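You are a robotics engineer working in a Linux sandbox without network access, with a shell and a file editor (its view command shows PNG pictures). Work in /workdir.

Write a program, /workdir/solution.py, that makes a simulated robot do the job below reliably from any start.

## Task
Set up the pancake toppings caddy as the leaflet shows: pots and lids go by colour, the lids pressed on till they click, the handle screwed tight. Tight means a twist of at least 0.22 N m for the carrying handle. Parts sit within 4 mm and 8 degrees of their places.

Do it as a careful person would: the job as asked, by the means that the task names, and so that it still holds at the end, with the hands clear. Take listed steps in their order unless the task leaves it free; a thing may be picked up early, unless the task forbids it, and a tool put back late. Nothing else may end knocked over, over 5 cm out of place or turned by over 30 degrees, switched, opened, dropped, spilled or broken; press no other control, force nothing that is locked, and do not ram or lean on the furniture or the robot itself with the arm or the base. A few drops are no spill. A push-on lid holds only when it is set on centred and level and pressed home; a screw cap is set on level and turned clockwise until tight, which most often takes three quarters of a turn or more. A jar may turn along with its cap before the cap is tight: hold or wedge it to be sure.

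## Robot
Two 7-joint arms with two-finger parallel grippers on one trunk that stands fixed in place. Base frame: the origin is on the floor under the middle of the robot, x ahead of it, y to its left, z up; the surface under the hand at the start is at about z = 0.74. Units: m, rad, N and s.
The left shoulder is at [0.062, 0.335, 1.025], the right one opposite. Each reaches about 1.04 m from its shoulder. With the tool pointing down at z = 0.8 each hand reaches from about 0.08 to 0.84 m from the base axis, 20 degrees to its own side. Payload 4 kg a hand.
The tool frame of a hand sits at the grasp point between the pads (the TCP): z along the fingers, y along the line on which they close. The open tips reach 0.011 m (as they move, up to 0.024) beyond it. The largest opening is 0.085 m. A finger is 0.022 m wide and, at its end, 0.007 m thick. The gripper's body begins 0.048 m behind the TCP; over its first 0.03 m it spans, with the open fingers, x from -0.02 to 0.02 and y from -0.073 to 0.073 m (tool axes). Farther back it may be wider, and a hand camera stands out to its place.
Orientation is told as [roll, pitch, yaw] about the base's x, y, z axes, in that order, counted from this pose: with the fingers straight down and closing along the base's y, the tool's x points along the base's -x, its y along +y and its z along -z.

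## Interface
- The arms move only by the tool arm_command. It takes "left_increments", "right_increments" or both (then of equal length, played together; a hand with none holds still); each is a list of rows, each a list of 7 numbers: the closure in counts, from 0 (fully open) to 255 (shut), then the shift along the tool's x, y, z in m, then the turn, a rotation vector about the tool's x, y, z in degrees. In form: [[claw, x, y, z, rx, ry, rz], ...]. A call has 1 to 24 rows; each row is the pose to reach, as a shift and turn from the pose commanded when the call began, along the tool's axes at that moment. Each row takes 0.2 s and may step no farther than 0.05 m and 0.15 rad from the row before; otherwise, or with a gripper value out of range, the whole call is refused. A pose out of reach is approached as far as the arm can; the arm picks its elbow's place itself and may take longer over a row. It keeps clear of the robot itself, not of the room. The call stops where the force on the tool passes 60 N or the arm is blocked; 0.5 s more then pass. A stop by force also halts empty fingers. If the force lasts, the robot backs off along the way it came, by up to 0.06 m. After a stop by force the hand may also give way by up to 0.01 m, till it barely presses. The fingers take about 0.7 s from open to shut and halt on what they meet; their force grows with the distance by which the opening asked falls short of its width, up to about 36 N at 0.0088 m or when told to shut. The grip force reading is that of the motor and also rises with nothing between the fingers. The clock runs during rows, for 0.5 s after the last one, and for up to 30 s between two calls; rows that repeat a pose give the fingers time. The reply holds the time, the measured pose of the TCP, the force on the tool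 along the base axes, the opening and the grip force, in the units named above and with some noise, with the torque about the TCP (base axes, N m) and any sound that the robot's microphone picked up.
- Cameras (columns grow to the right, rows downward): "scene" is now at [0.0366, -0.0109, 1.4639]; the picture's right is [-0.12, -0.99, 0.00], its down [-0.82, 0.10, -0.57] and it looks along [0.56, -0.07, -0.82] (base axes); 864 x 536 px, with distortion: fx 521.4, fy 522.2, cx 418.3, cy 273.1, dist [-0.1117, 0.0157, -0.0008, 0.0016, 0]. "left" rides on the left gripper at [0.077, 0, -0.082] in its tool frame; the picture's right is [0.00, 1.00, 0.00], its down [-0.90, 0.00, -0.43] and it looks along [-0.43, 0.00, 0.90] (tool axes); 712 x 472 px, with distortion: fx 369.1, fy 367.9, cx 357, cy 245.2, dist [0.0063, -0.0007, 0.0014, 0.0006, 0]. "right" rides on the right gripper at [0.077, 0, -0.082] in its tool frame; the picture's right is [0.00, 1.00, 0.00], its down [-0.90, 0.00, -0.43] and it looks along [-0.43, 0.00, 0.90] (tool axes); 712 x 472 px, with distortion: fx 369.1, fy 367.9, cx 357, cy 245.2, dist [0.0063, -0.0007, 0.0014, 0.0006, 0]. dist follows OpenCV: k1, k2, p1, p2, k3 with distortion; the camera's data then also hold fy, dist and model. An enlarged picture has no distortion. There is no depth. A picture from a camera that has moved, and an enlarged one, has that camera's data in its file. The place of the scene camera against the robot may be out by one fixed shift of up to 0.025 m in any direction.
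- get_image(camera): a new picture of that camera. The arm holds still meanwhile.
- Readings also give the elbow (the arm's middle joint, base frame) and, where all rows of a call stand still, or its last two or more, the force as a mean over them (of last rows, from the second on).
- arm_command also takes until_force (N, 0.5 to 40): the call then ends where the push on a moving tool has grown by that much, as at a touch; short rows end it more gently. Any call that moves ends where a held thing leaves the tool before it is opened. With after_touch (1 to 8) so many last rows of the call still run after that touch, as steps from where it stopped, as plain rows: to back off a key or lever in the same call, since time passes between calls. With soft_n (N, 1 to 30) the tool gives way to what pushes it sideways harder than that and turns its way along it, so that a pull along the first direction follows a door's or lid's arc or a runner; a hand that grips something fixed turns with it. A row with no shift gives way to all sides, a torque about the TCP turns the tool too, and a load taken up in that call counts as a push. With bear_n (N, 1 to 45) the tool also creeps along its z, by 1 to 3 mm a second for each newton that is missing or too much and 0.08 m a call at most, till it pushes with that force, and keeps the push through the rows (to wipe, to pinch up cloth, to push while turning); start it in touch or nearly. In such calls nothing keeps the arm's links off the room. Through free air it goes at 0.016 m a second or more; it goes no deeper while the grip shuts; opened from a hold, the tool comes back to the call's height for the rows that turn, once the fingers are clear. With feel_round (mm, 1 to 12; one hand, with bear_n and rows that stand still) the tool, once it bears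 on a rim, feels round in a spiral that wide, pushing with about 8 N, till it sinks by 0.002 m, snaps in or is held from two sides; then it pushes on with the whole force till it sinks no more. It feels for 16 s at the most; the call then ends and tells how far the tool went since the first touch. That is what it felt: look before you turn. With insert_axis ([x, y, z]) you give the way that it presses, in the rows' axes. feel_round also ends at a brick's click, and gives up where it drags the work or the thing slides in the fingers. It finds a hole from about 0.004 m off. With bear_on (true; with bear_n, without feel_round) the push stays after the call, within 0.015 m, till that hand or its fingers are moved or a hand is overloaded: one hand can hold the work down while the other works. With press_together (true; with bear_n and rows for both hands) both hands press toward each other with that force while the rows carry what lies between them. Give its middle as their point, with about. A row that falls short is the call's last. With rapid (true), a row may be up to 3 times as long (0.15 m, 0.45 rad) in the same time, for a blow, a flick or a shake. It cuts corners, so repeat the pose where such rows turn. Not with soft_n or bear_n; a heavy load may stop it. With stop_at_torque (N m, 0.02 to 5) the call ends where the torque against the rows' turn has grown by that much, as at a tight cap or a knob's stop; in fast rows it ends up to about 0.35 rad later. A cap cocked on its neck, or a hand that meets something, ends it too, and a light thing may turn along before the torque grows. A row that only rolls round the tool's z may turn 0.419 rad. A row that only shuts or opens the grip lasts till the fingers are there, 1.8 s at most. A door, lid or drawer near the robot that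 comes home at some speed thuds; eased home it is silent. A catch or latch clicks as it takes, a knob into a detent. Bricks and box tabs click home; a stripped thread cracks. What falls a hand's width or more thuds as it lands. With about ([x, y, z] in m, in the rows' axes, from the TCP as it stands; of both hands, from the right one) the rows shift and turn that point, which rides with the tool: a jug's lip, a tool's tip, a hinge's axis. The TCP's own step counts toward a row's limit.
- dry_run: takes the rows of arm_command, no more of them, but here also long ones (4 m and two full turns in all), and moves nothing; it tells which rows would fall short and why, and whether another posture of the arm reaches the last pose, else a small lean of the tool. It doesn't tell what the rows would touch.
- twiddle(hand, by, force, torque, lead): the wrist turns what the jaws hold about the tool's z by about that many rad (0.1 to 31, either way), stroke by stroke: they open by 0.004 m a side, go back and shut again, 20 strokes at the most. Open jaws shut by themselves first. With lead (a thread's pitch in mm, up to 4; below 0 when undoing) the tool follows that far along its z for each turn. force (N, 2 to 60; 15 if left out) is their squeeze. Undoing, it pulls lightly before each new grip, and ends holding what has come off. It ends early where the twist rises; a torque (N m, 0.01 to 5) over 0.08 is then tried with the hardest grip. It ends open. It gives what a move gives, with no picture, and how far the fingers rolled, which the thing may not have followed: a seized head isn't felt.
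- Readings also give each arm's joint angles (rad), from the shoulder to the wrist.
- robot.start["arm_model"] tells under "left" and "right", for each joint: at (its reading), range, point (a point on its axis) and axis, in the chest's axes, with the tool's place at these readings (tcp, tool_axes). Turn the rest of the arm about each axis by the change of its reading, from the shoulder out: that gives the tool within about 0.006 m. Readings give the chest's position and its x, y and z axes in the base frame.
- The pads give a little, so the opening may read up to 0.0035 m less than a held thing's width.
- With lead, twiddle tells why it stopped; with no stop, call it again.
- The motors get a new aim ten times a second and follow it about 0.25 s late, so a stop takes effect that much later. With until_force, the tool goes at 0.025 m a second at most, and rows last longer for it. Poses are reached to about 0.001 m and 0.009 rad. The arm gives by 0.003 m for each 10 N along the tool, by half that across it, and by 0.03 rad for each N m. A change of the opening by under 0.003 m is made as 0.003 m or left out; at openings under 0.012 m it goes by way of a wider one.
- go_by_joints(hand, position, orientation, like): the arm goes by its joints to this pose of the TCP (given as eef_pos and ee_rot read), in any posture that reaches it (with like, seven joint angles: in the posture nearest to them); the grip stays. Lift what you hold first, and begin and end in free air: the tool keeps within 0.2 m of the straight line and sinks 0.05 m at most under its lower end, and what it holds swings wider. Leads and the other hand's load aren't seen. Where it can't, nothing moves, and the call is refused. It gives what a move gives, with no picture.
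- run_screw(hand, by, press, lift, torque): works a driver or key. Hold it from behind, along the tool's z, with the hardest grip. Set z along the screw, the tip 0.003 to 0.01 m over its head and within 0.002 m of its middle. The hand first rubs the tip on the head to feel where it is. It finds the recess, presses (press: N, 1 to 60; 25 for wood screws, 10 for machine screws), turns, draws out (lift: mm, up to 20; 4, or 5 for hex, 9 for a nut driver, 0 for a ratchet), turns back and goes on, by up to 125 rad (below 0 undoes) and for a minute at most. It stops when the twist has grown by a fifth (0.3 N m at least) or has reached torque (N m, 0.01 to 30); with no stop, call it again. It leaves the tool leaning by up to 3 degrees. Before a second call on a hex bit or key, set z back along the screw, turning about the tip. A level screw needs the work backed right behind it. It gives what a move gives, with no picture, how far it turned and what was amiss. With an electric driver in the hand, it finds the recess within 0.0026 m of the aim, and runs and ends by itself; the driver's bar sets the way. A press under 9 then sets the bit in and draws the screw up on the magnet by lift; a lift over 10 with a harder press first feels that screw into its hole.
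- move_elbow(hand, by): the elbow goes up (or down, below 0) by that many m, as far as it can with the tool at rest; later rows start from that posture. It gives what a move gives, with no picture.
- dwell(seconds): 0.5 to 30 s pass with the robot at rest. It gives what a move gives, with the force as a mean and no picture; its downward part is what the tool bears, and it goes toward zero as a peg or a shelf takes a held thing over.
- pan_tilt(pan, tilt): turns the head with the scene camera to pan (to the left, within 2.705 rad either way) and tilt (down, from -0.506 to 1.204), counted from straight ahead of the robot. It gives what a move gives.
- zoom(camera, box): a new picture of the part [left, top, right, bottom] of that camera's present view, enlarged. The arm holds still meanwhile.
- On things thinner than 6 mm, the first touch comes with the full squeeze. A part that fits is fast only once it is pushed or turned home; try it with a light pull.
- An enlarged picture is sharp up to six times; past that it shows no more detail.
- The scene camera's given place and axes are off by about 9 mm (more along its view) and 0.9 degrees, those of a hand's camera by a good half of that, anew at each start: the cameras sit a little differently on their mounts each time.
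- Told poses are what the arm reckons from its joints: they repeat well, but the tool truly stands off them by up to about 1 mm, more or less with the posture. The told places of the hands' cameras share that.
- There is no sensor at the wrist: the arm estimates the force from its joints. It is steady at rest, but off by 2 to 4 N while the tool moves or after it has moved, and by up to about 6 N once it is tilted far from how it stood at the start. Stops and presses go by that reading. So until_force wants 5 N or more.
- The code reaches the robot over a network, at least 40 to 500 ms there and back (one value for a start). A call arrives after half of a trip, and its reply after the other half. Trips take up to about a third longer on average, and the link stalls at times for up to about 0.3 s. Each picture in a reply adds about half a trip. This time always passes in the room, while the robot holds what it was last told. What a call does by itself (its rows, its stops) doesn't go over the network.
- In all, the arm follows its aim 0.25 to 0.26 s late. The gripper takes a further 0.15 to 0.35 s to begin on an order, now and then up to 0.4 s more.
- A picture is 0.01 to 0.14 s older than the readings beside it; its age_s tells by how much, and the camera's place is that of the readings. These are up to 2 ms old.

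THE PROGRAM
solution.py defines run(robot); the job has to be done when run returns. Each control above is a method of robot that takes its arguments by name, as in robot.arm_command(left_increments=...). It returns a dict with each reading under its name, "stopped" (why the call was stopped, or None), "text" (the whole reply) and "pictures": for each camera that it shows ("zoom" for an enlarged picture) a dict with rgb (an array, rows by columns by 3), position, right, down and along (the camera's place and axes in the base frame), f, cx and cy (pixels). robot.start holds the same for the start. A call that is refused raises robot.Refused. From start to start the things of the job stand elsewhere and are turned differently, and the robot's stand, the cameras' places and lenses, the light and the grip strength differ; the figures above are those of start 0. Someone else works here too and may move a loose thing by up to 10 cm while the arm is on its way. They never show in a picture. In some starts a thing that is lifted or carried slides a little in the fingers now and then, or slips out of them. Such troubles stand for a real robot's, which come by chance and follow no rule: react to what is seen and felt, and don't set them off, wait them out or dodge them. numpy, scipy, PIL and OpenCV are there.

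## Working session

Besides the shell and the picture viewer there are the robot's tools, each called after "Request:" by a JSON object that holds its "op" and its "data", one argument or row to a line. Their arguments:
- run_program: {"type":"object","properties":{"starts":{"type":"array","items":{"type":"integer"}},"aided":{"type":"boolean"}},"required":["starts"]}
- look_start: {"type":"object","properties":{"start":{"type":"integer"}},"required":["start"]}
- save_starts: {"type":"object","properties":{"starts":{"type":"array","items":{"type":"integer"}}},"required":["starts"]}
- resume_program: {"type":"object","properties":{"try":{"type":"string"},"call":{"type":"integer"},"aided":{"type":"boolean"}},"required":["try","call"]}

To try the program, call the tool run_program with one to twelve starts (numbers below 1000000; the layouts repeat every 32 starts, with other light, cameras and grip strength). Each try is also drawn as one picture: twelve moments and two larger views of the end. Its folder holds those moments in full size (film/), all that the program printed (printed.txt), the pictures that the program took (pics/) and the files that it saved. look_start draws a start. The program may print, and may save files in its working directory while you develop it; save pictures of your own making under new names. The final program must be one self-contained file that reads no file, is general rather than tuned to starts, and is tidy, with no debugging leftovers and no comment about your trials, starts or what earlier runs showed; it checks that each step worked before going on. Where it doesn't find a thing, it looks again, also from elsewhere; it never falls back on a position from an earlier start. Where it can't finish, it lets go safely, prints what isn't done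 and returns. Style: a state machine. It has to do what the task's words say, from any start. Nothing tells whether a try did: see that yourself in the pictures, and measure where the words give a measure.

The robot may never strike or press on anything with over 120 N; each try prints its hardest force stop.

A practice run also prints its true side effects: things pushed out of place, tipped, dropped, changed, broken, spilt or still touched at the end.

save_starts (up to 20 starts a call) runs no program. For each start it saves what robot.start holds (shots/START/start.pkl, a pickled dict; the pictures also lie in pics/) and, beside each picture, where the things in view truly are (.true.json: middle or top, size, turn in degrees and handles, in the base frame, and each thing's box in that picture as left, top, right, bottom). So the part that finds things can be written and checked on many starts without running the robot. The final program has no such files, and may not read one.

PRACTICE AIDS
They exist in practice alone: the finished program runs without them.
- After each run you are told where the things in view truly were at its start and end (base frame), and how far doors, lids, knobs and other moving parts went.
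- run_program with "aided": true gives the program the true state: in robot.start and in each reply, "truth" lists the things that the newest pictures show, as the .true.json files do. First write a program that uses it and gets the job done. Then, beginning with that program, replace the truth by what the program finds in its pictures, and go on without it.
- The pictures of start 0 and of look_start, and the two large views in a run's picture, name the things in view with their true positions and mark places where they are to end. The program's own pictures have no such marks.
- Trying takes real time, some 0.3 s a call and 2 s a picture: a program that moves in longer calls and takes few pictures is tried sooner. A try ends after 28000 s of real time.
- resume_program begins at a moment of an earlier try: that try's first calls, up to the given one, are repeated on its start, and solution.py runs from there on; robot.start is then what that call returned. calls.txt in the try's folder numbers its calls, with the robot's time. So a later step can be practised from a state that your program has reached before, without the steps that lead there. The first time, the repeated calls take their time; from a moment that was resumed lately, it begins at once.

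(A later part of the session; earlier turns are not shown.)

```bash
cd /workdir; ls; wc -l src/*; cat dev/build.sh; cat /tmp/cfg.py; cat src/70_job*
```

```text
dev
pics
runs
shots
solution.py
src
start0
    18 src/00_head.py
   164 src/10_geometry.py
   141 src/20_models.py
   458 src/30_vision.py
   225 src/40_arm.py
   410 src/50_things.py
   237 src/60_planning.py
   485 src/70_job.py
  2138 total
#!/bin/bash
# build.sh [extra files...]  -> solution.py
cd /workdir; cat src/*.py "$@" > solution.py; python3 -c "import ast;ast.parse(open('/workdir/solution.py').read())"
DROP = {5: 0.35, 6: 0.35, "range": (0.6, 1.0)}; TROUBLES_PER_PART = 6
# --------------------------------------------------------------------------------------
# The job.
# --------------------------------------------------------------------------------------

HOVER = 0.07
SQUEEZE = 0.009
LEAD_IN = 0.004
MOVED_AT_MOST = 0.14
TIGHT_TORQUE = 0.33
THREAD_PITCH_MM = 1.25
PRESS_LIMIT = 52
SPIN_TOLERANCE = 0.075
TROUBLES_PER_PART = 10
MOST_PUSHES = 8


class State(enum.Enum):
    """Each state names the method of `Job` that works it and returns the next state."""

    CALIBRATE = "calibrate"
    SURVEY = "survey"
    CHOOSE = "choose"
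    PUSH = "push"
    APPROACH = "approach"
    GRASP = "grasp"
    CARRY = "carry"
    INSERT = "insert"
    SCREW = "screw"
    PRESS = "press"
    RELEASE = "release"
    INSPECT = "inspect"
    RECOVER = "recover"
    GIVE_UP = "give_up"
    END = None


class Job:
    def __init__(self, robot):
        self.link = Link(robot)
        self.arms = [Arm(self.link, name) for name in ("left", "right")]
        self.head = Head(self.link, self.arms)
        self.table = Table()
        self.calibrated = False
        self.part = None        # the part being worked on
        self.plan = None        # its present move
        self.held = None        # its pose in the tool frame while it is in the hand
        self.taken = None       # that pose as it was when the fingers shut
        self.portrait = None
        self.lost_at = None     # where the hand was at the last trouble
        self.troubles = Counter()
        self.pushes = 0

    def run(self):
        state = State.CALIBRATE
        while state is not State.END:
            try:
                state = getattr(self, state.value)()
            except Trouble as trouble:
                print(f"{self.part.name if self.part else state.value}: {trouble}")
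                self.troubles[self.part] += 1
                if state is State.GIVE_UP:
                    break
                state = State.RECOVER if self.troubles[self.part] < TROUBLES_PER_PART else State.GIVE_UP
        missing = [part.name for part in self.table.parts if not part.done]
        print("Not done: " + ", ".join(missing) if missing else "The caddy is set up.")

    # ---- States ----

    def calibrate(self):
        """Learns how each camera really sits on its mount, from things on the table."""
        table = self.table
        for arm in self.arms:
            arm.unfold()
        self.head.face(0)
        wide = self.head.look()
        for thing in table.search_order:
            table.put_best(thing, wide)
        seen, measured = {thing: thing.where for thing in table.landmarks()}, []
        if not seen:
            raise Trouble("nothing is in sight")
        for arm in self.arms:
            target = min(seen, key=lambda part: length(part.middle[:2] - (0.5, 0.28 * arm.side)) - part.model.radius)
            measured += calibrate_hand(arm, self.views_of(arm, target.middle, (0.34, 0.32, 0.29, 0.27, 0.26), 0.06), table)
        calibrate_head(wide, table, {thing: seen[thing] for thing in measured})
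        self.calibrated = True
        return State.SURVEY

    def survey(self):
        """Finds everything that is not in the caddy yet."""
        self.park()
        wide = self.head.look()
        for thing in map(self.table.marker, self.table.search_order):
            if self.is_doubtful(thing):
                known = thing.place and thing is not self.part
            else:
                known = thing.place and thing.model.radius > 0.065 and self.table.confirm(thing, [wide], 0.04)
            if not known:
                self.locate(thing, wide)
        return State.CHOOSE

    def choose(self):
        """Takes up the easiest part of the leaflet's next step."""
        table = self.table
        waiting = [part for part in table.parts if not part.done]
        if not waiting:
            return State.INSPECT
        self.part = waiting[0]
        self.review()
        step = sorted((part for part in waiting if part.step == waiting[0].step), key=lambda part: part.middle[0])
        plans = ((part, plan_transfer(table, self.arms, part)) for part in step)
        self.part, self.plan = next(((part, plan) for part, plan in plans if plan), (self.part, None))
        return State.APPROACH if self.plan else State.PUSH

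    def push(self):
        """Slides a part that no grip can take over the table with the shut fingers."""
        table, part = self.table, self.part
        self.pushes += 1
        if self.pushes > MOST_PUSHES or part.holder or not (plan := plan_push(table, self.arms, part)):
            raise Trouble("no grip gets it to its place")
        arm, tool, push = plan
        on_part, arm.opening = inverse(part.where) @ tool, 0.0
        self.go(arm, arm.in_reach(shift(z=0.05) @ tool))
        if not table.confirm(part, [arm.look()]):
            raise Trouble("it is not where it was")
        press = shift(z=-0.005 * (part.model in FLAT))
        arm.feel(shift(z=0.02) @ part.where @ on_part, press @ part.where @ on_part)
        arm.follow([press @ arm.tool, shift(*push) @ press @ arm.tool], step=0.007, until_force=16)
        arm.rise(0.05, draw=0.008)
        part.place, self.lost_at = None, place_of(arm.tool)
        return State.SURVEY

    def approach(self):
        """Hovers over the part and measures it; plans anew if it is not where it was thought to be."""
        table, part = self.table, self.part
        for _ in range(4):
            if part.tumbled:
                self.sight(self.plan.arm, part)
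                self.replan()
            arm, grip, holder, planned = self.plan.arm, self.plan.grip, self.plan.goal.holder, part.where
            if holder and table.marker(holder) is not table.deck:
                self.sight(arm, holder)
            arm.opening = grip.width + grip.slack
            self.go(arm, arm.in_reach(shift(z=HOVER) @ self.grip_pose()))
            self.measure(table.marker(part), [arm.look()])
            if apart(part.where, planned) < 0.008 and room_for(arm, grip, self.grip_pose(), table.solids(part)) > 0.001:
                return State.GRASP
            self.replan()
        raise Trouble("it does not stay in one place")

    def grasp(self):
        table, part, arm, grip = self.table, self.part, self.plan.arm, self.plan.grip
        tool, marker, from_above = self.grip_pose(), table.marker(part), arm.view
        arm.move([arm.in_reach(shift(z=HOVER - 0.01) @ tool)])
        if arm.feel(arm.in_reach(shift(z=0.03) @ tool), tool):
            raise Trouble("the fingers touched something on the way down")
        arm.settle(tool)
        if marker.model is not SPOON:
            if not table.confirm(marker, [arm.look()], 0.004) and table.is_gone(marker, [arm.view], 0.004):
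                raise Trouble("it is no longer between the fingers")
            table.confirm(marker, [from_above, arm.view], 0.002)
        arm.set_opening(grip.width - SQUEEZE)
        if not arm.grips(grip.width):
            part.place = None
            raise Trouble(f"the fingers shut to {arm.gap * 1000:.0f} mm")
        # The pads centre the part and square it up; only its place along them is taken from the pictures.
        along, _, depth = place_of(inverse(arm.tool) @ self.grip_pose())
        self.held = self.taken = shift(along, 0, depth) @ inverse(grip.tool)
        self.portrait = Portrait(arm.look_at_hand(), part.model.at(self.held))
        arm.rise(part.entry if part.holder else 0.025)
        return State.CARRY

    def carry(self):
        """Brings the part over its goal and lines it up there."""
        part, arm, goal = self.part, self.plan.arm, self.plan.goal
        part.place = None
        self.go(arm, self.goal_pose(self.entry()))
        for _ in range(3):
            aim = self.goal_pose(self.entry())
            self.measure_hold()
            if goal.holder:
                self.measure_holder(arm.view.behind(part.model.at(arm.tool @ self.held)))
            self.go(arm, self.goal_pose(self.entry()))
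            if apart(aim, self.goal_pose(self.entry())) < 0.002:
                break
        arm.settle(self.goal_pose(self.entry()))
        return State.INSERT

    def insert(self):
        """Lowers the part by feel; the height at which it stops tells whether it went in."""
        part, arm, seated = self.part, self.plan.arm, self.plan.goal.holder is not None
        self.link.heard = ""
        for feeling_round in (True, True, False):
            if not arm.feel(shift(z=-self.height() - 0.014) @ arm.tool):
                raise Trouble("it met nothing at its place")
            sunk = arm.lean(0.006 if seated else 0.004)
            if self.plan.final and part.model in LIDS.values() and "snap" in self.link.heard:
                return State.PRESS
            if self.height() > part.play:
                self.measure_hold()
            self.check_hold()
            if self.height() < (0.003 if sunk > 0.005 else part.play if seated else 0.012):
                if self.plan.final and part.model is HANDLE:
                    return State.SCREW
                return State.PRESS if self.plan.final and part.model in LIDS.values() else State.RELEASE
            if seated and sunk < 0.005 and feeling_round:
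                arm.command([arm.tool] * 2, bear_n=8, feel_round=3, insert_axis=(-arm.tool[2, :3]).tolist())
        raise Trouble(f"it stopped {self.height() * 1000:.0f} mm above its place")

    def screw(self):
        """Turns the handle down the post till the twist reaches the tight torque."""
        arm, turned = self.plan.arm, 0.0
        self.square_up()
        self.part.place, self.held = self.plan.goal, None
        for _ in range(4):
            reply = self.link.call("twiddle", hand=arm.name, by=25, force=20, torque=TIGHT_TORQUE, lead=THREAD_PITCH_MM)
            turned += reply["fingers rolled"]
            if "torque asked for" in (reply["stopped"] or ""):
                if turned > 2 * np.pi:
                    self.part.done = True
                    return State.RELEASE
                self.link.call("twiddle", hand=arm.name, by=-turned - np.pi, force=40, lead=-THREAD_PITCH_MM)
                raise Trouble("it is cocked on the thread")
        raise Trouble("it does not get tight")

    def press(self):
        """Presses the lid harder and harder till it clicks, unless it has clicked on the way down."""
        arm = self.plan.arm
        if "snap" not in self.link.heard:
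            self.square_up()
            arm.lean(0.004, until=lambda: "snap" in self.link.heard or arm.reading("ft_force")[2] > PRESS_LIMIT)
        if "snap" not in self.link.heard:
            raise Trouble("it did not click")
        self.part.place, self.part.done, self.held = self.plan.goal, True, None
        return State.RELEASE

    def release(self):
        """Lets go and rises; the parts that can sit askew are looked at as well."""
        part = self.part
        part.place = self.plan.goal
        self.let_go()
        if part.model is SPOON and part.holder:
            self.check_spoon()
        elif self.plan.final and part.model in (ICE_PACK, DECK):
            self.check_seat()
        part.done = self.plan.final
        return State.CHOOSE

    def inspect(self):
        """With the hands clear, looks once more at what shows of the caddy; a hand gives a second opinion."""
        table = self.table
        self.part = self.plan = None
        self.park()
        self.head.look()
        zoomed = self.head.zoom(table.deck.middle + (0, 0, 0.03), 0.15)
        self.measure(table.deck, [zoomed])
        for part in table.parts:
            if part.model in (HANDLE, SPOON, *LIDS.values()) and not table.stays(part, [zoomed]):
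                top = moved(part.where, (0, 0, part.model.points[:, 2].max()))
                views = self.views_of(self.arms[int(top[1] < 0)], top, (0.2, 0.2))
                self.measure(table.deck, views)
                if table.is_gone(part, views, 0.003):
                    self.part, self.lost_at, part.done, part.place = part, top, False, None
                    raise Trouble("it is no longer in its place")
        self.park()
        return State.END

    def recover(self):
        """Gets clear after a trouble; goes on with the part if it is still well held, else looks for it."""
        if not self.calibrated:
            return State.CALIBRATE
        if not self.plan:
            return State.SURVEY
        part, arm = self.part, self.plan.arm
        self.lost_at = place_of(arm.tool)
        part.shun(self.plan.grip)
        if self.held is not None:
            part.place = None
            with contextlib.suppress(Trouble):
                self.check_hold()
                arm.rise(np.clip(self.entry() - self.height(), 0.01, 0.08))
                if arm.is_contorted():
                    self.travel(arm, arm.home)
                    arm.unfold()
                self.replan(set_down=self.troubles[part] % 2 == 0)
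                return State.CARRY
        self.clear_hand()
        self.plan = None
        return State.SURVEY

    def give_up(self):
        """Lays down what is in the hand and gets the hands clear."""
        if self.plan:
            self.clear_hand()
        self.park()
        return State.END

    # ---- The present move ----

    def replan(self, set_down=False):
        held = None if self.held is None else (self.plan.arm, self.plan.grip._replace(tool=inverse(self.held)))
        plan = plan_transfer(self.table, self.arms, self.part, held, set_down)
        if not plan:
            raise Trouble("no grip gets it to its place")
        self.plan = plan

    def entry(self):
        return self.part.entry if self.plan.goal.holder else 0.02

    def grip_pose(self):
        return self.part.where @ self.plan.way @ self.plan.grip.tool

    def goal_pose(self, height):
        """The tool's pose with the held part that high above its goal."""
        return shift(z=height) @ self.plan.goal.where @ inverse(self.held)

    def height(self):
        return (self.plan.arm.tool @ self.held - self.plan.goal.where)[2, 3]

    def check_hold(self):
        if not self.plan.arm.grips(self.plan.grip.width):
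            raise Trouble("it slipped out of the fingers")

    def measure_hold(self):
        """Follows the part if it has slid or swung between the pads since it was last seen there."""
        self.check_hold()
        slide = self.portrait.follow(self.plan.arm.look_at_hand(), spins=self.part.model in (DECK, SPOON))
        if slide is not None:
            self.held = slide @ self.held

    def square_up(self):
        """If the part has slid in the fingers, takes it anew where it stands on its seat's lead-in."""
        arm, width = self.plan.arm, self.plan.grip.width
        if self.held is not self.taken:
            arm.set_opening(width + 0.008)
            self.held = self.taken
            arm.move([self.goal_pose(LEAD_IN)], step=0.005, angle_step=0.05)
            arm.set_opening(width - SQUEEZE)
            self.check_hold()

    def let_go(self):
        arm, grip = self.plan.arm, self.plan.grip
        arm.set_opening(max(arm.gap, grip.width + grip.slack))
        self.held = None
        arm.rise(HOVER - 0.012, draw=0.012)

    def clear_hand(self):
        """Lays whatever still hangs in the fingers on bare table, opens them and rises."""
        arm = self.plan.arm
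        if self.held is not None and arm.gap > arm.opening + 0.002:
            self.held = shift(z=0.05) @ self.held
            tools = [pose(spot + (0, 0, 0.2), arm.tool[:3, :3]) for spot in self.table.free_spots(self.part)]
            with contextlib.suppress(Trouble):
                self.go(arm, min(tools, key=lambda tool: arm.strain(tool) + 3 * apart(tool, arm.tool), default=arm.tool))
            arm.feel(shift(z=TABLE + 0.01 - moved(arm.tool, arm.hand.skin)[:, 2].min()) @ arm.tool)
        if self.held is not None or arm.tool[2, 3] < TABLE + 0.16:
            self.let_go()

    def check_seat(self):
        """Measures the ice pack or the deck where it was let go."""
        table, part, goal, view = self.table, self.part, self.plan.goal, self.plan.arm.look()
        if part is not table.deck:
            table.confirm(table.cooler, [view], 0.004)
        fit = table.fit(part, [view], goal.where, 0.008)
        if not part.shows_in(fit):
            part.place = None
            raise Trouble("it is not in its place")
        if apart(fit.where, goal.where) > (0.01 if part is table.deck else 0.003):
            part.place = Place(table.cooler, inverse(table.cooler.where) @ fit.where)
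            raise Trouble("it sits askew")
        if part is table.deck:
            table.seat_deck(fit.where)

    def check_spoon(self):
        """Measures which way the spoon faces, for it can spin between the pads."""
        table, part, goal = self.table, self.part, self.plan.goal
        views = self.views_of(self.plan.arm, moved(part.where, (0, 0, 0.1)), (0.155, 0.155))
        table.confirm(table.marker(part), views, 0.004)
        if not table.measure_spin(part, views, 180 if self.troubles[part] else 60):
            part.place = None
            raise Trouble("it does not stand in its hole")
        if self.plan.final and abs(bearing((inverse(goal.seat) @ part.place.seat)[:, 0])) > SPIN_TOLERANCE:
            raise Trouble("it faces the wrong way")

    def measure_holder(self, view):
        """Measures what the part is to go into, past the part; by the head if the part hides too much."""
        table = self.table
        marker = table.marker(self.plan.goal.holder)
        if marker is table.rack or self.part is table.deck:
            if table.stays(marker, [view]):
                return
        elif table.confirm(marker, [view], 0.004):
            return
        carried = self.part.model.at(self.plan.arm.tool @ self.held)
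        views = [view, self.head.zoom(marker.middle, marker.model.radius + 0.03).behind(carried)]
        fit = table.fit(marker, views[1:], marker.where, 0.004)
        if fit.in_sight > 30 and not marker.shows_in(fit) and not table.seek(marker, views, marker.middle, MOVED_AT_MOST):
            raise Trouble(f"the {marker.name} is not where it was")

    # ---- Moving and looking ----

    def go(self, arm, goal):
        """Moves the hand, with what it holds, by a clear way; the other hand goes home first."""
        self.park(but=arm)
        self.travel(arm, goal)

    def travel(self, arm, goal):
        hand = hand_model(round(1000 * max(arm.gap, arm.opening))).skin
        change = to_step(inverse(arm.tool) @ goal)
        if length(change[:3]) < 0.012 and length(change[3:]) < 0.12:
            arm.move([goal])
        elif self.held is not None and arm is self.plan.arm:
            arm.move(route(arm, goal, hand, moved(self.held, self.part.model.skin), self.table.solids()), step=0.03)
        else:
            arm.move(route(arm, goal, hand, np.zeros((0, 3)), self.table.solids()))

    def park(self, but=None):
        for arm in self.arms:
            if arm is not but and apart(arm.tool, arm.home) > 0.03:
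                self.travel(arm, arm.home)
            if arm is not but and arm.is_contorted():
                arm.unfold()

    def views_of(self, arm, point, distances, margin=0.025, slant=0.0):
        """Pictures of a point by the hand's camera, from as many sides as there are distances."""
        views, used = [], []
        for distance in distances:
            tools = (tool for farther in (0, 0.04, 0.09)
                     for tool in viewpoints(arm, point, distance + farther, slant, used, self.table.solids(), margin))
            tool = next(tools, None)
            if tool is None:
                raise Trouble(f"the {arm.name} hand finds no place to look from")
            self.go(arm, tool)
            used.append(tool)
            views.append(arm.look())
        return views

    def measure(self, thing, views):
        """Measures the thing in the views; searches them if someone has moved it."""
        table = self.table
        if not table.confirm(thing, views, min(thing.model.radius / 4, 0.02)):
            if thing.tumbled or not table.seek(thing, views, thing.middle, MOVED_AT_MOST):
                raise Trouble(f"the {thing.name} is not where it was")

    def sight(self, arm, thing):
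        """Measures the thing closely, from two sides; from three if it has tumbled."""
        distances = [0.15 + 0.7 * thing.model.radius] * (2 + thing.tumbled)
        views = self.views_of(arm, thing.middle, distances, slant=0.25 * thing.tumbled)
        if not (thing.tumbled and self.table.examine(thing, views, thing.middle, 0.06)):
            self.measure(self.table.marker(thing), views)

    def is_doubtful(self, thing):
        """A part that has given trouble may have fallen over, so only a hand's pictures count for it."""
        return thing in self.table.parts and not thing.done and self.troubles[thing] > 0

    def locate(self, thing, wide):
        """Searches the whole table: in the head's picture, then with the hands' cameras."""
        table, doubtful = self.table, self.is_doubtful(thing)
        if not thing.holder:
            thing.place = None
        spots = [moved(fit.where, thing.model.middle) for fit in table.candidates(thing, [wide])[:3]]
        if not doubtful and any(table.seek(thing, [self.head.zoom(spot, thing.model.radius + 0.04)], spot, 0.04) for spot in spots):
            return
        spots += [(x, y) for x in (0.45, 0.75) for y in (0.3, 0.05, -0.2, -0.45)]
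        if doubtful and self.lost_at is not None:
            spots = sorted([self.lost_at] + spots, key=lambda spot: length(spot[:2] - self.lost_at[:2]))
        relief = Relief(table.solids(thing))
        for x, y, *_ in spots:
            arm, spot = self.arms[int(y < 0)], np.r_[x, y, relief.under(np.array([(x, y)]), 15) + 0.01]
            with contextlib.suppress(Trouble):
                views = self.views_of(arm, spot, (0.28, 0.28, 0.28), margin=0.06, slant=0.25)
                if doubtful and table.examine(thing, views, spot, 0.2) or table.seek(thing, views, spot, 0.2):
                    return self.sight(arm, thing)
        raise Trouble(f"the {thing.name} is nowhere to be seen")

    def review(self):
        """Glances over the table and follows the loose things that someone has moved."""
        table, wide = self.table, self.head.look()
        for thing in table.search_order:
            if thing.place and not thing.tumbled and table.marker(thing) is thing and table.is_gone(thing, [wide], 0.008):
                zoomed = self.head.zoom(thing.middle, MOVED_AT_MOST + thing.model.radius)
                table.seek(thing, [zoomed], thing.middle, MOVED_AT_MOST)


def run(robot):
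    Job(robot).run()
```

```bash
cd /workdir; cat src/00_head.py src/50_things.py
```

```text
"""Sets up the pancake toppings caddy in the leaflet's order.

Two ice packs go into the cooler, the deck goes on top and the handle is screwed onto the post;
then come the pots and their lids, by colour, and last the four spoons. `Job` is the state machine.
"""

import contextlib
import copy
import enum
import functools
import itertools
from collections import Counter, namedtuple

import cv2
import numpy as np
from scipy.spatial import ConvexHull
from scipy.spatial.transform import Rotation

# --------------------------------------------------------------------------------------
# The things on the table: where they are, how they are held and where they belong.
# --------------------------------------------------------------------------------------

# `tool` is the tool's pose on the part; `slack` is how much wider the fingers open to get there.
# Only a `final` grip may put the part in its seat or take it out of a holder.
Grip = namedtuple("Grip", "tool width slack cost final")

DECK_HEIGHT = 0.0445
POT_HEIGHT = 0.031
FLOOR_HEIGHT = 0.014
UPRIGHT = np.eye(4)


def tipped(model, degrees):
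    """The model's pose when it is tipped over that far and touches the floor, with its middle over the origin."""
    rotation = turn("z", np.pi / 2) @ turn("x", np.radians(degrees))
    x, y, _ = moved(rotation, model.middle)
    return shift(-x, -y, -moved(rotation, model.points)[:, 2].min()) @ rotation


def attitudes(model, step, most=180, spins=(UPRIGHT,)):
    """Poses on the floor for all ways of leaning up to `most` degrees, about `step` degrees apart."""
    return [heading @ tipped(model, tilt) @ spin for tilt in range(0, most + 1, step)
            for heading in turns(360 / max(round(360 / step * np.sin(np.radians(tilt))), 1)) for spin in spins]


def grips_from_above(width, floor, pitches, yaws=(0,), offsets=(0,), slacks=(0.012,), rolls=(0,), final_pitch=30):
    """Grips whose lowest finger tip ends at the height `floor`, at `offsets` along the pads from the part's middle."""
    grips = []
    for pitch, yaw, offset, slack, roll in itertools.product(
            np.radians(pitches), np.radians(yaws), offsets, slacks, np.radians(rolls)):
        height = floor + FINGER_HALF_WIDTH * abs(np.sin(pitch)) + width / 2 * abs(np.sin(roll))
        tips = level((0, 0, height), yaw) @ turn("x", roll) @ tool_pose((offset, 0, 0), 0, pitch)
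        grips.append(Grip(tips @ shift(z=-finger_reach(width)), width, slack, 100 * max(0.012 - slack, 0),
                          abs(pitch) <= np.radians(final_pitch) and not roll))
    return grips


def grips_aslant(width, height, pitches, beyond=0.007, yaws=(0,), cost=0.0):
    """Grips pitched to either side of a part's axis, whose finger tips pass the axis at that height by `beyond`."""
    return [Grip(tool_pose((0, 0, height), yaw, side * pitch) @ shift(z=beyond - finger_reach(width)),
                 width, 0.012, cost, False)
            for yaw, pitch, side in itertools.product(np.radians(yaws), np.radians(pitches), (1, -1))]


class Place(namedtuple("Place", "holder seat")):
    """A pose on the holder, or in the base frame if there is none."""

    @property
    def where(self):
        return self.holder.where @ self.seat if self.holder else self.seat


class Thing:
    """It is searched for on the table in the `sought` poses; `enough` is the support at which it counts as seen."""

    def __init__(self, name, model, sought=(UPRIGHT,), enough=0.6):
        self.name, self.model, self.sought, self.enough = name, model, sought, enough
        self.place = None

    @property
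    def where(self):
        return self.place.where if self.place else None

    @property
    def holder(self):
        return self.place.holder if self.place else None

    @property
    def middle(self):
        return moved(self.where, self.model.middle)

    @property
    def tumbled(self):
        """Whether it neither stands on the table nor sits in a holder."""
        return not self.holder and (tilt_of(self.where) > 0.05 or abs(self.where[2, 3] - TABLE) > 0.002)

    def shows_in(self, fit):
        return fit.support >= self.enough and fit.matched >= 15

    def stances(self):
        """The poses at the origin of the table in which it is searched for."""
        return [shift(z=TABLE) @ turned @ rest for rest in self.sought
                for turned in turns(10)[:36 if tilt_of(rest) else int(np.ceil(36 / len(self.model.alike)))]]


class Part(Thing):
    """A thing that goes into one of its `seats` on the cooler, at that `step` of the leaflet.

    It is free when `entry` above the seat, and has gone in when it stops less than `play` above it.
    It may be set down on the table in its `rests`; after a fall it may lie in any of its `falls`.
    """

    def __init__(self, step, name, model, grips, seats, entry, play, falls, rests=(UPRIGHT,), **looks):
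        super().__init__(name, model, **looks)
        self.step, self.grips, self.seats, self.entry, self.play = step, grips, seats, entry, play
        self.falls, self.rests = falls, rests
        self.done = False

    def shun(self, grip):
        """Makes a grip that has given trouble less likely to be chosen again."""
        self.grips = [each._replace(cost=each.cost + 0.5) if each is grip else each for each in self.grips]


LEANS = (0, 12, -12, 24, -24, 36, -36)


def ice_packs():
    grips = grips_from_above(0.054, 0.004, (0, 15, -15, 30, -30, 45, -45), [90], (0.033, -0.033), (0.012, 0.006), (0, 6, -6))
    bays = [shift(x, 0, FLOOR_HEIGHT) for x in BAYS]
    return [Part(2, "ice pack", ICE_PACK, grips, bays, 0.022, 0.0028, attitudes(ICE_PACK, 24, 48, turns(15)[:12]))
            for _ in bays]


def deck():
    return Part(3, "deck", DECK, grips_from_above(0.028, 0.0155, LEANS[:5], range(0, 360, 36)),
                [shift(z=DECK_HEIGHT) @ way for way in turns(180)], 0.052, 0.0035, attitudes(DECK, 20, 20, turns(15)))


def handle():
    grips = (grips_from_above(0.036, 0.046, [0]) + grips_aslant(0.036, 0.0545, (30, 42, 55, 68, 82, 100, 118, 145))
             + grips_aslant(0.022, 0.008, (62, 82, 100, 118, 145, 175), cost=1))
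    rests = (UPRIGHT, tipped(HANDLE, 82.5))
    return Part(4, "handle", HANDLE, grips, [shift(z=DECK_HEIGHT + 0.029)], 0.024, 0.0075, attitudes(HANDLE, 20), rests,
                sought=rests, enough=0.45)


def pot(colour):
    grips = grips_from_above(0.052, 0.033, LEANS) + grips_aslant(0.052, 0.026, (48, 70, 90, 112, 135, 157, 178), cost=0.5)
    return Part(5, f"{colour} pot", POTS[colour], grips, [shift(*HOLES[colour], POT_HEIGHT)], 0.036, 0.008,
                attitudes(POTS[colour], 18), (UPRIGHT, tipped(POTS[colour], 90)), enough=0.5)


def lid(colour):
    """It is righted by its rim: from its knob onto its side, then onto its edge, from where it falls flat."""
    model = LIDS[colour]
    grips = (grips_from_above(0.019, 0.0115, (*LEANS, 48, -48), final_pitch=12)
             + grips_aslant(0.0574, 0.005, (20, 45, 70, 88, 100, 122, 145, 170), cost=1))
    return Part(6, f"{colour} lid", model, grips, [shift(*HOLES[colour], POT_HEIGHT + 0.045)], 0.022, 0.006,
                attitudes(model, 18), (UPRIGHT, tipped(model, 52), tipped(model, 144.6)))


def spoons():
    """A spoon that lies is taken aslant, with the fingers' corners just off the table, and stood in a hole."""
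    grips = (grips_from_above(0.011, 0.061, LEANS[:3], (0, 180), slacks=(0.018,))
             + [grip._replace(cost=1.5) for grip in grips_from_above(0.011, 0.061, [0], (20, -20, 160, 200), slacks=(0.018,))])
    for pitch, height in ((35, 0.060), (47, 0.064), (59, 0.066), (90, 0.068), (122, 0.068)):
        beyond = (0.0042 - FINGER_HALF_WIDTH * abs(np.cos(np.radians(pitch)))) / np.sin(np.radians(pitch))
        grips += grips_aslant(0.011, height, [pitch], beyond, [90], 0.5)
    sockets = [shift(*socket, FLOOR_HEIGHT) for socket in SOCKETS.values()]
    lying = (tipped(SPOON, 90),)
    return [Part(7, "spoon", SPOON, grips, sockets, 0.068, 0.015, attitudes(SPOON, 10), lying, sought=lying, enough=0.45)
            for _ in sockets]


def solids_of(things):
    return [solid for thing in things for solid in thing.model.at(thing.where)]


def has_room(thing, where, solids):
    """Whether the thing could be there without lying deep within the table or the solids."""
    return clearance(moved(where, thing.model.skin) + (0, 0, 0.004), solids, 0) > -0.006


def settled(part, where):
    """A measured pose without its noise: in a rest on the table, or turned about a round part's axis till x is level."""
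    middle = moved(where, part.model.middle)
    for rest in part.rests:
        resting = level((*middle[:2], TABLE), bearing(where[:, 2 if tilt_of(rest) else 0])) @ rest
        if abs(tilt_of(where) - tilt_of(rest)) < 0.14 and length(moved(resting, part.model.middle) - middle) < 0.004:
            return resting
    return where @ turn("z", np.arctan2(-where[2, 0], where[2, 1])) if part.model.round else where


class Table:
    """What is known of the things on the table."""

    def __init__(self):
        self.leaflet = Thing("leaflet", LEAFLET)
        self.cooler = Thing("cooler", COOLER, enough=0.4)
        self.rack = Thing("spoon rack", RACK, enough=0.66)
        self.parts = [*ice_packs(), deck(), handle(), *map(pot, CORNERS), *map(lid, CORNERS), *spoons()]
        self.things = [self.leaflet, self.cooler, self.rack] + self.parts
        self.deck = self.parts[2]
        loose = [self.leaflet, self.deck, self.rack, self.cooler]
        self.loose = loose + [part for step in (2, 6, 4, 5) for part in self.parts if part.step == step]
        for spoon, hole in zip(self.parts[-4:], RACK_HOLES):
            spoon.place = Place(self.rack, hole)

    @property
    def search_order(self):
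        """The things that stand on the table, plain ones first so that they are not taken for the others."""
        return [thing for thing in self.loose + self.parts[-4:] if not thing.holder]

    def known(self):
        return [thing for thing in self.things if thing.place and (thing.holder or thing).place]

    def landmarks(self):
        """The things whose outlines are sharp enough to calibrate a camera by."""
        return [part for part in self.parts if part.place and part.model not in (HANDLE, SPOON)]

    def solids(self, *leave_out):
        return solids_of(thing for thing in self.known() if thing not in leave_out) + SURROUNDINGS

    def marker(self, thing):
        """The thing to look at to learn where this one is."""
        thing = thing.holder or thing
        return self.deck if thing is self.cooler and self.deck.done else thing

    def put(self, thing, where):
        """Notes a measured pose; what the thing is fixed to goes along."""
        if thing.holder:
            thing, where = thing.holder, where @ inverse(thing.place.seat)
        thing.place = Place(None, where)

    def seat_deck(self, where):
        """From now on the cooler's frame is that of the deck, with its coloured rings."""
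        self.deck.place = Place(self.cooler, shift(z=DECK_HEIGHT))
        self.put(self.deck, where)

    def vacant(self, part, holder, seats):
        taken = [other.place.seat for other in self.parts
                 if other is not part and other.model is part.model and other.holder is holder]
        return [Place(holder, seat) for seat in seats if all(apart(seat, other) > 0.01 for other in taken)]

    def holes(self, spoon):
        """Where a spoon can stand."""
        return self.vacant(spoon, self.rack, RACK_HOLES) + self.vacant(spoon, self.cooler, spoon.seats)

    def free_spots(self, part):
        """Points of bare table for setting the part down, the roomiest first."""
        solids = self.solids(part)
        grid = [np.array([x, y, TABLE]) for x in np.arange(0.36, 0.66, 0.03) for y in np.arange(-0.36, 0.37, 0.04)
                if abs(y) + part.model.radius < 0.42]
        enough = part.model.radius + 0.06

        def room(spot):
            return nearness(np.array([spot + (0, 0, 0.007)]), solids, enough)

        spots = []
        for gap, spot in sorted(((room(spot), spot) for spot in grid),
                                key=lambda item: 0.08 * length(item[1][:2] - (0.48, 0)) - item[0]):
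            if gap > part.model.radius + 0.015 and all(length(spot - other) > 0.15 for other in spots):
                spots.append(spot)
        return spots[:4]

    def fit(self, thing, views, where, spread, tilting=False):
        """Fits the thing to the views, shifted by up to about `spread` from the pose and turned; `tilting` also tilts it."""
        freedom = (spread, spread, 0.003 * tilting, 0.1 * tilting, 0.1 * tilting, spread / thing.model.radius)
        screens = self.solids(thing)
        views = [view.behind(screens) for view in views]
        fit = Fit(thing.model, where, freedom, tumbled=tilt_of(where) > 0.5)
        return fit.vote(views, spread).refine(views, max(spread / 6, 0.002 + 0.004 * tilting))

    def confirm(self, thing, views, spread=0.008):
        """Whether the thing still is about where it was; measures it anew, but for a spoon, whose ends show too poorly."""
        fit = self.fit(thing, views, thing.where, spread)
        there = thing.shows_in(fit) or thing.model.round and fit.share > 0.58 and fit.matched >= 30
        if there and thing.model is not SPOON:
            self.put(thing, fit.where)
        return there

    def stays(self, part, views):
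        """Whether the part still shows within 4 mm of its place."""
        fit = self.fit(part, views, part.where, 0.006)
        return part.shows_in(fit) and apart(fit.where, part.where) < 0.004

    def is_gone(self, thing, views, spread):
        """Whether the views plainly show that the thing has left its place."""
        fit = self.fit(thing, views, thing.where, spread)
        return fit.in_sight > 20 and fit.support < 0.6 * thing.enough

    def beside(self, thing):
        """The other things' solids: all, and those that could be taken for this one by their colour."""
        others = [other for other in self.known() if (other.holder or other) is not (thing.holder or thing)]
        return solids_of(others), solids_of(other for other in others
                                            if other is self.leaflet or other.model.colour == thing.model.colour)

    def candidates(self, thing, views, around=(0.62, 0.0), radius=0.68):
        """Fits at the likeliest places of the thing on the table, the best first."""
        solids, rivals = self.beside(thing)
        if thing.model.colour in CORNERS and self.deck.place:
            rivals += solids_of([self.deck])
        stances = [stance @ thing.place.seat if thing.holder else stance for stance in thing.stances()]
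        guesses = [guess for view in views
                   for guess in Search(view.behind(rivals), around, radius).best_places(thing.model.patches, stances, 5)]
        least = max(0.12, 0.55 * max(score for score, _ in guesses))
        fits = [(score, self.fit(thing, views, where, min(thing.model.radius / 4, 0.035), tilt_of(where) > 0.5))
                for score, where in guesses if score > least]
        return [fit for score, fit in sorted(fits, key=lambda item: -item[0] - 2 * item[1].support)
                if has_room(thing, fit.where, solids)]

    def examine(self, part, views, around, radius):
        """Searches views from several sides for a part that may lie anyhow and on anything; returns whether it was found."""
        solids, rivals = self.beside(part)
        searches = [Search(view.behind(rivals), around, radius) for view in views]
        guesses = []
        for fall in part.falls:
            scores = sum(search.scores(part.model.patches, shift(z=TABLE) @ fall, 20) for search in searches) / len(views)
            lift, i, j = np.unravel_index(scores.argmax(), scores.shape)
            guesses.append((scores.max(), shift(*searches[0].places[i, j], TABLE + lift * Search.LAYER) @ fall))
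        likely = [where for score, where in sorted(guesses, key=lambda item: -item[0])[:60] if score > 0.1]
        spins, enough = (turns(45)[:4], 0.56) if part.model is SPOON else ([UPRIGHT], 0.45)
        seats = self.holes(part) if part.model is SPOON else self.vacant(part, self.cooler, part.seats)
        views = [view.behind(solids) for view in views]
        fits = [Fit(part.model, where @ spin, (0.01, 0.01, 0.01, 0.3, 0.3, 0.3), tumbled=True).refine(views, 0.008)
                for where in likely + [seat.where for seat in seats] for spin in spins]
        fits = [fit for fit in fits if fit.support >= enough and fit.matched >= 40 and has_room(part, fit.where, solids)]
        if not fits:
            return False
        part.place = Place(None, settled(part, max(fits, key=lambda fit: fit.merit).where))
        for hole in seats if part.model is SPOON and tilt_of(part.where) < 0.2 else []:
            if length(moved(part.where, (0, 0, 0.02))[:2] - hole.where[:2, 3]) < 0.007:
                part.place = hole
                self.measure_spin(part, views, 180)
        return True

    def measure_spin(self, spoon, views, most):
        """Finds which way a spoon faces in its hole, up to `most` degrees off; returns whether it stands there at all."""
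        views = [view.behind(self.solids(spoon)) for view in views]
        fit = max((Fit(SPOON, spoon.where @ turn("z", spin), (0.002, 0.002, 0.0003, 0.02, 0.02, 0.3)).refine(views, 0.003)
                   for spin in np.radians(np.arange(-most, most + 1, 30))), key=lambda fit: fit.merit)
        spin = bearing((inverse(spoon.where) @ fit.where)[:, 0])
        spoon.place = spoon.place._replace(seat=spoon.place.seat @ turn("z", spin))
        return fit.support > 0.55

    def put_best(self, thing, view):
        """Takes the likeliest place in the view as a first guess."""
        thing.place = None
        for fit in self.candidates(thing, [view])[:1]:
            self.put(thing, fit.where)

    def seek(self, thing, views, around, radius):
        """Searches the views near a point; returns whether the thing was found."""
        fits = [fit for fit in self.candidates(thing, views, around, radius) if thing.shows_in(fit)]
        if fits:
            self.put(thing, fits[0].where)
        return bool(fits)


class Head:
    """The scene camera."""

    def __init__(self, link, arms):
        self.link, self.arms = link, arms
        picture = link.robot.start["pictures"]["scene"]
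        self.camera = Camera(picture, told_frame(picture))
        self.wide = None

    def view_of(self, picture):
        return View(picture, self.camera, told_frame(picture), [solid for arm in self.arms for solid in arm.solids()])

    def face(self, pan):
        self.link.call("pan_tilt", pan=pan, tilt=0.95)

    def look(self):
        self.wide = self.view_of(self.link.call("get_image", camera="scene")["pictures"]["scene"])
        return self.wide

    def zoom(self, point, radius):
        """An enlarged view of what lies within the radius of a point."""
        half = self.wide.size / 2 * np.clip(2.4 * radius * self.wide.scale(pose(point)) / self.wide.size[1], 0.2, 1)
        middle = np.clip(self.wide.project(point), half, self.wide.size - half)
        box = [int(edge) for edge in (*(middle - half), *(middle + half))]
        return self.view_of(self.link.call("zoom", camera="scene", box=box)["pictures"]["zoom"])


def align(camera, sightings, reach):
    """Moves the camera's mount, and the fits as far as they are free, onto the edges in each fit's views."""
    for reach in narrowing(reach):
        for fit, views in sightings:
            fit.retrace(views, reach)
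        adjust([fit for fit, _ in sightings], reach, camera)


def calibrate_hand(arm, views, table):
    """Finds the camera's mount from the fingers and from the parallax of things; returns the things it measured."""
    fingers = Fit(arm.hand.fingers, np.eye(4), (0.0003, 0.0003, 0.0004, 0, 0, 0.002), np.eye(4))
    sightings = {arm: (fingers, [view.of_carrier() for view in views])}
    align(arm.camera, sightings.values(), 0.012)
    for thing in table.landmarks():
        showing = [view for view in views if view.shows(view.project(thing.middle), 30)]
        nearest = sorted(showing, key=lambda view: length(view.project(thing.middle) - view.centre))[:1]
        for found in table.candidates(thing, nearest, thing.middle, 0.06)[:1] if len(showing) > 1 else []:
            sightings[thing] = (Fit(thing.model, found.where, (0.02, 0.02, 0.0005, 0, 0, 0.1)),
                                [view.behind(table.solids(thing)) for view in showing])
    align(arm.camera, sightings.values(), 0.008)
    measured = [thing for thing, (fit, _) in sightings.items() if thing is not arm and thing.shows_in(fit)]
    if fingers.support < 0.5 or sum(sightings[thing][0].matched for thing in measured) < 200:
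        raise Trouble(f"the {arm.name} camera's pictures do not agree")
    for thing in measured:
        table.put(thing, sightings[thing][0].where)
    return measured


def calibrate_head(view, table, seen):
    """Finds the camera's mount from things that the hands have measured since the view showed them as `seen`."""
    sightings = []
    for thing, where in seen.items():
        fit, views = Fit(thing.model, thing.where, (0.0005, 0.0005, 0, 0, 0, 0.005)), [view.behind(table.solids(thing))]
        where = min((where @ way for way in thing.model.alike), key=lambda where: length(where - thing.where))
        fit.traces = [(view, trace(view, fit.outlines, where @ inverse(fit.offset), 0.002))]
        sightings.append((fit, views))
    adjust([fit for fit, _ in sightings], 0.06, view.camera)
    align(view.camera, sightings, 0.004)
    if sum(thing.shows_in(fit) for thing, (fit, _) in zip(seen, sightings)) < 3:
        raise Trouble("the head's picture does not agree with the hands'")
```

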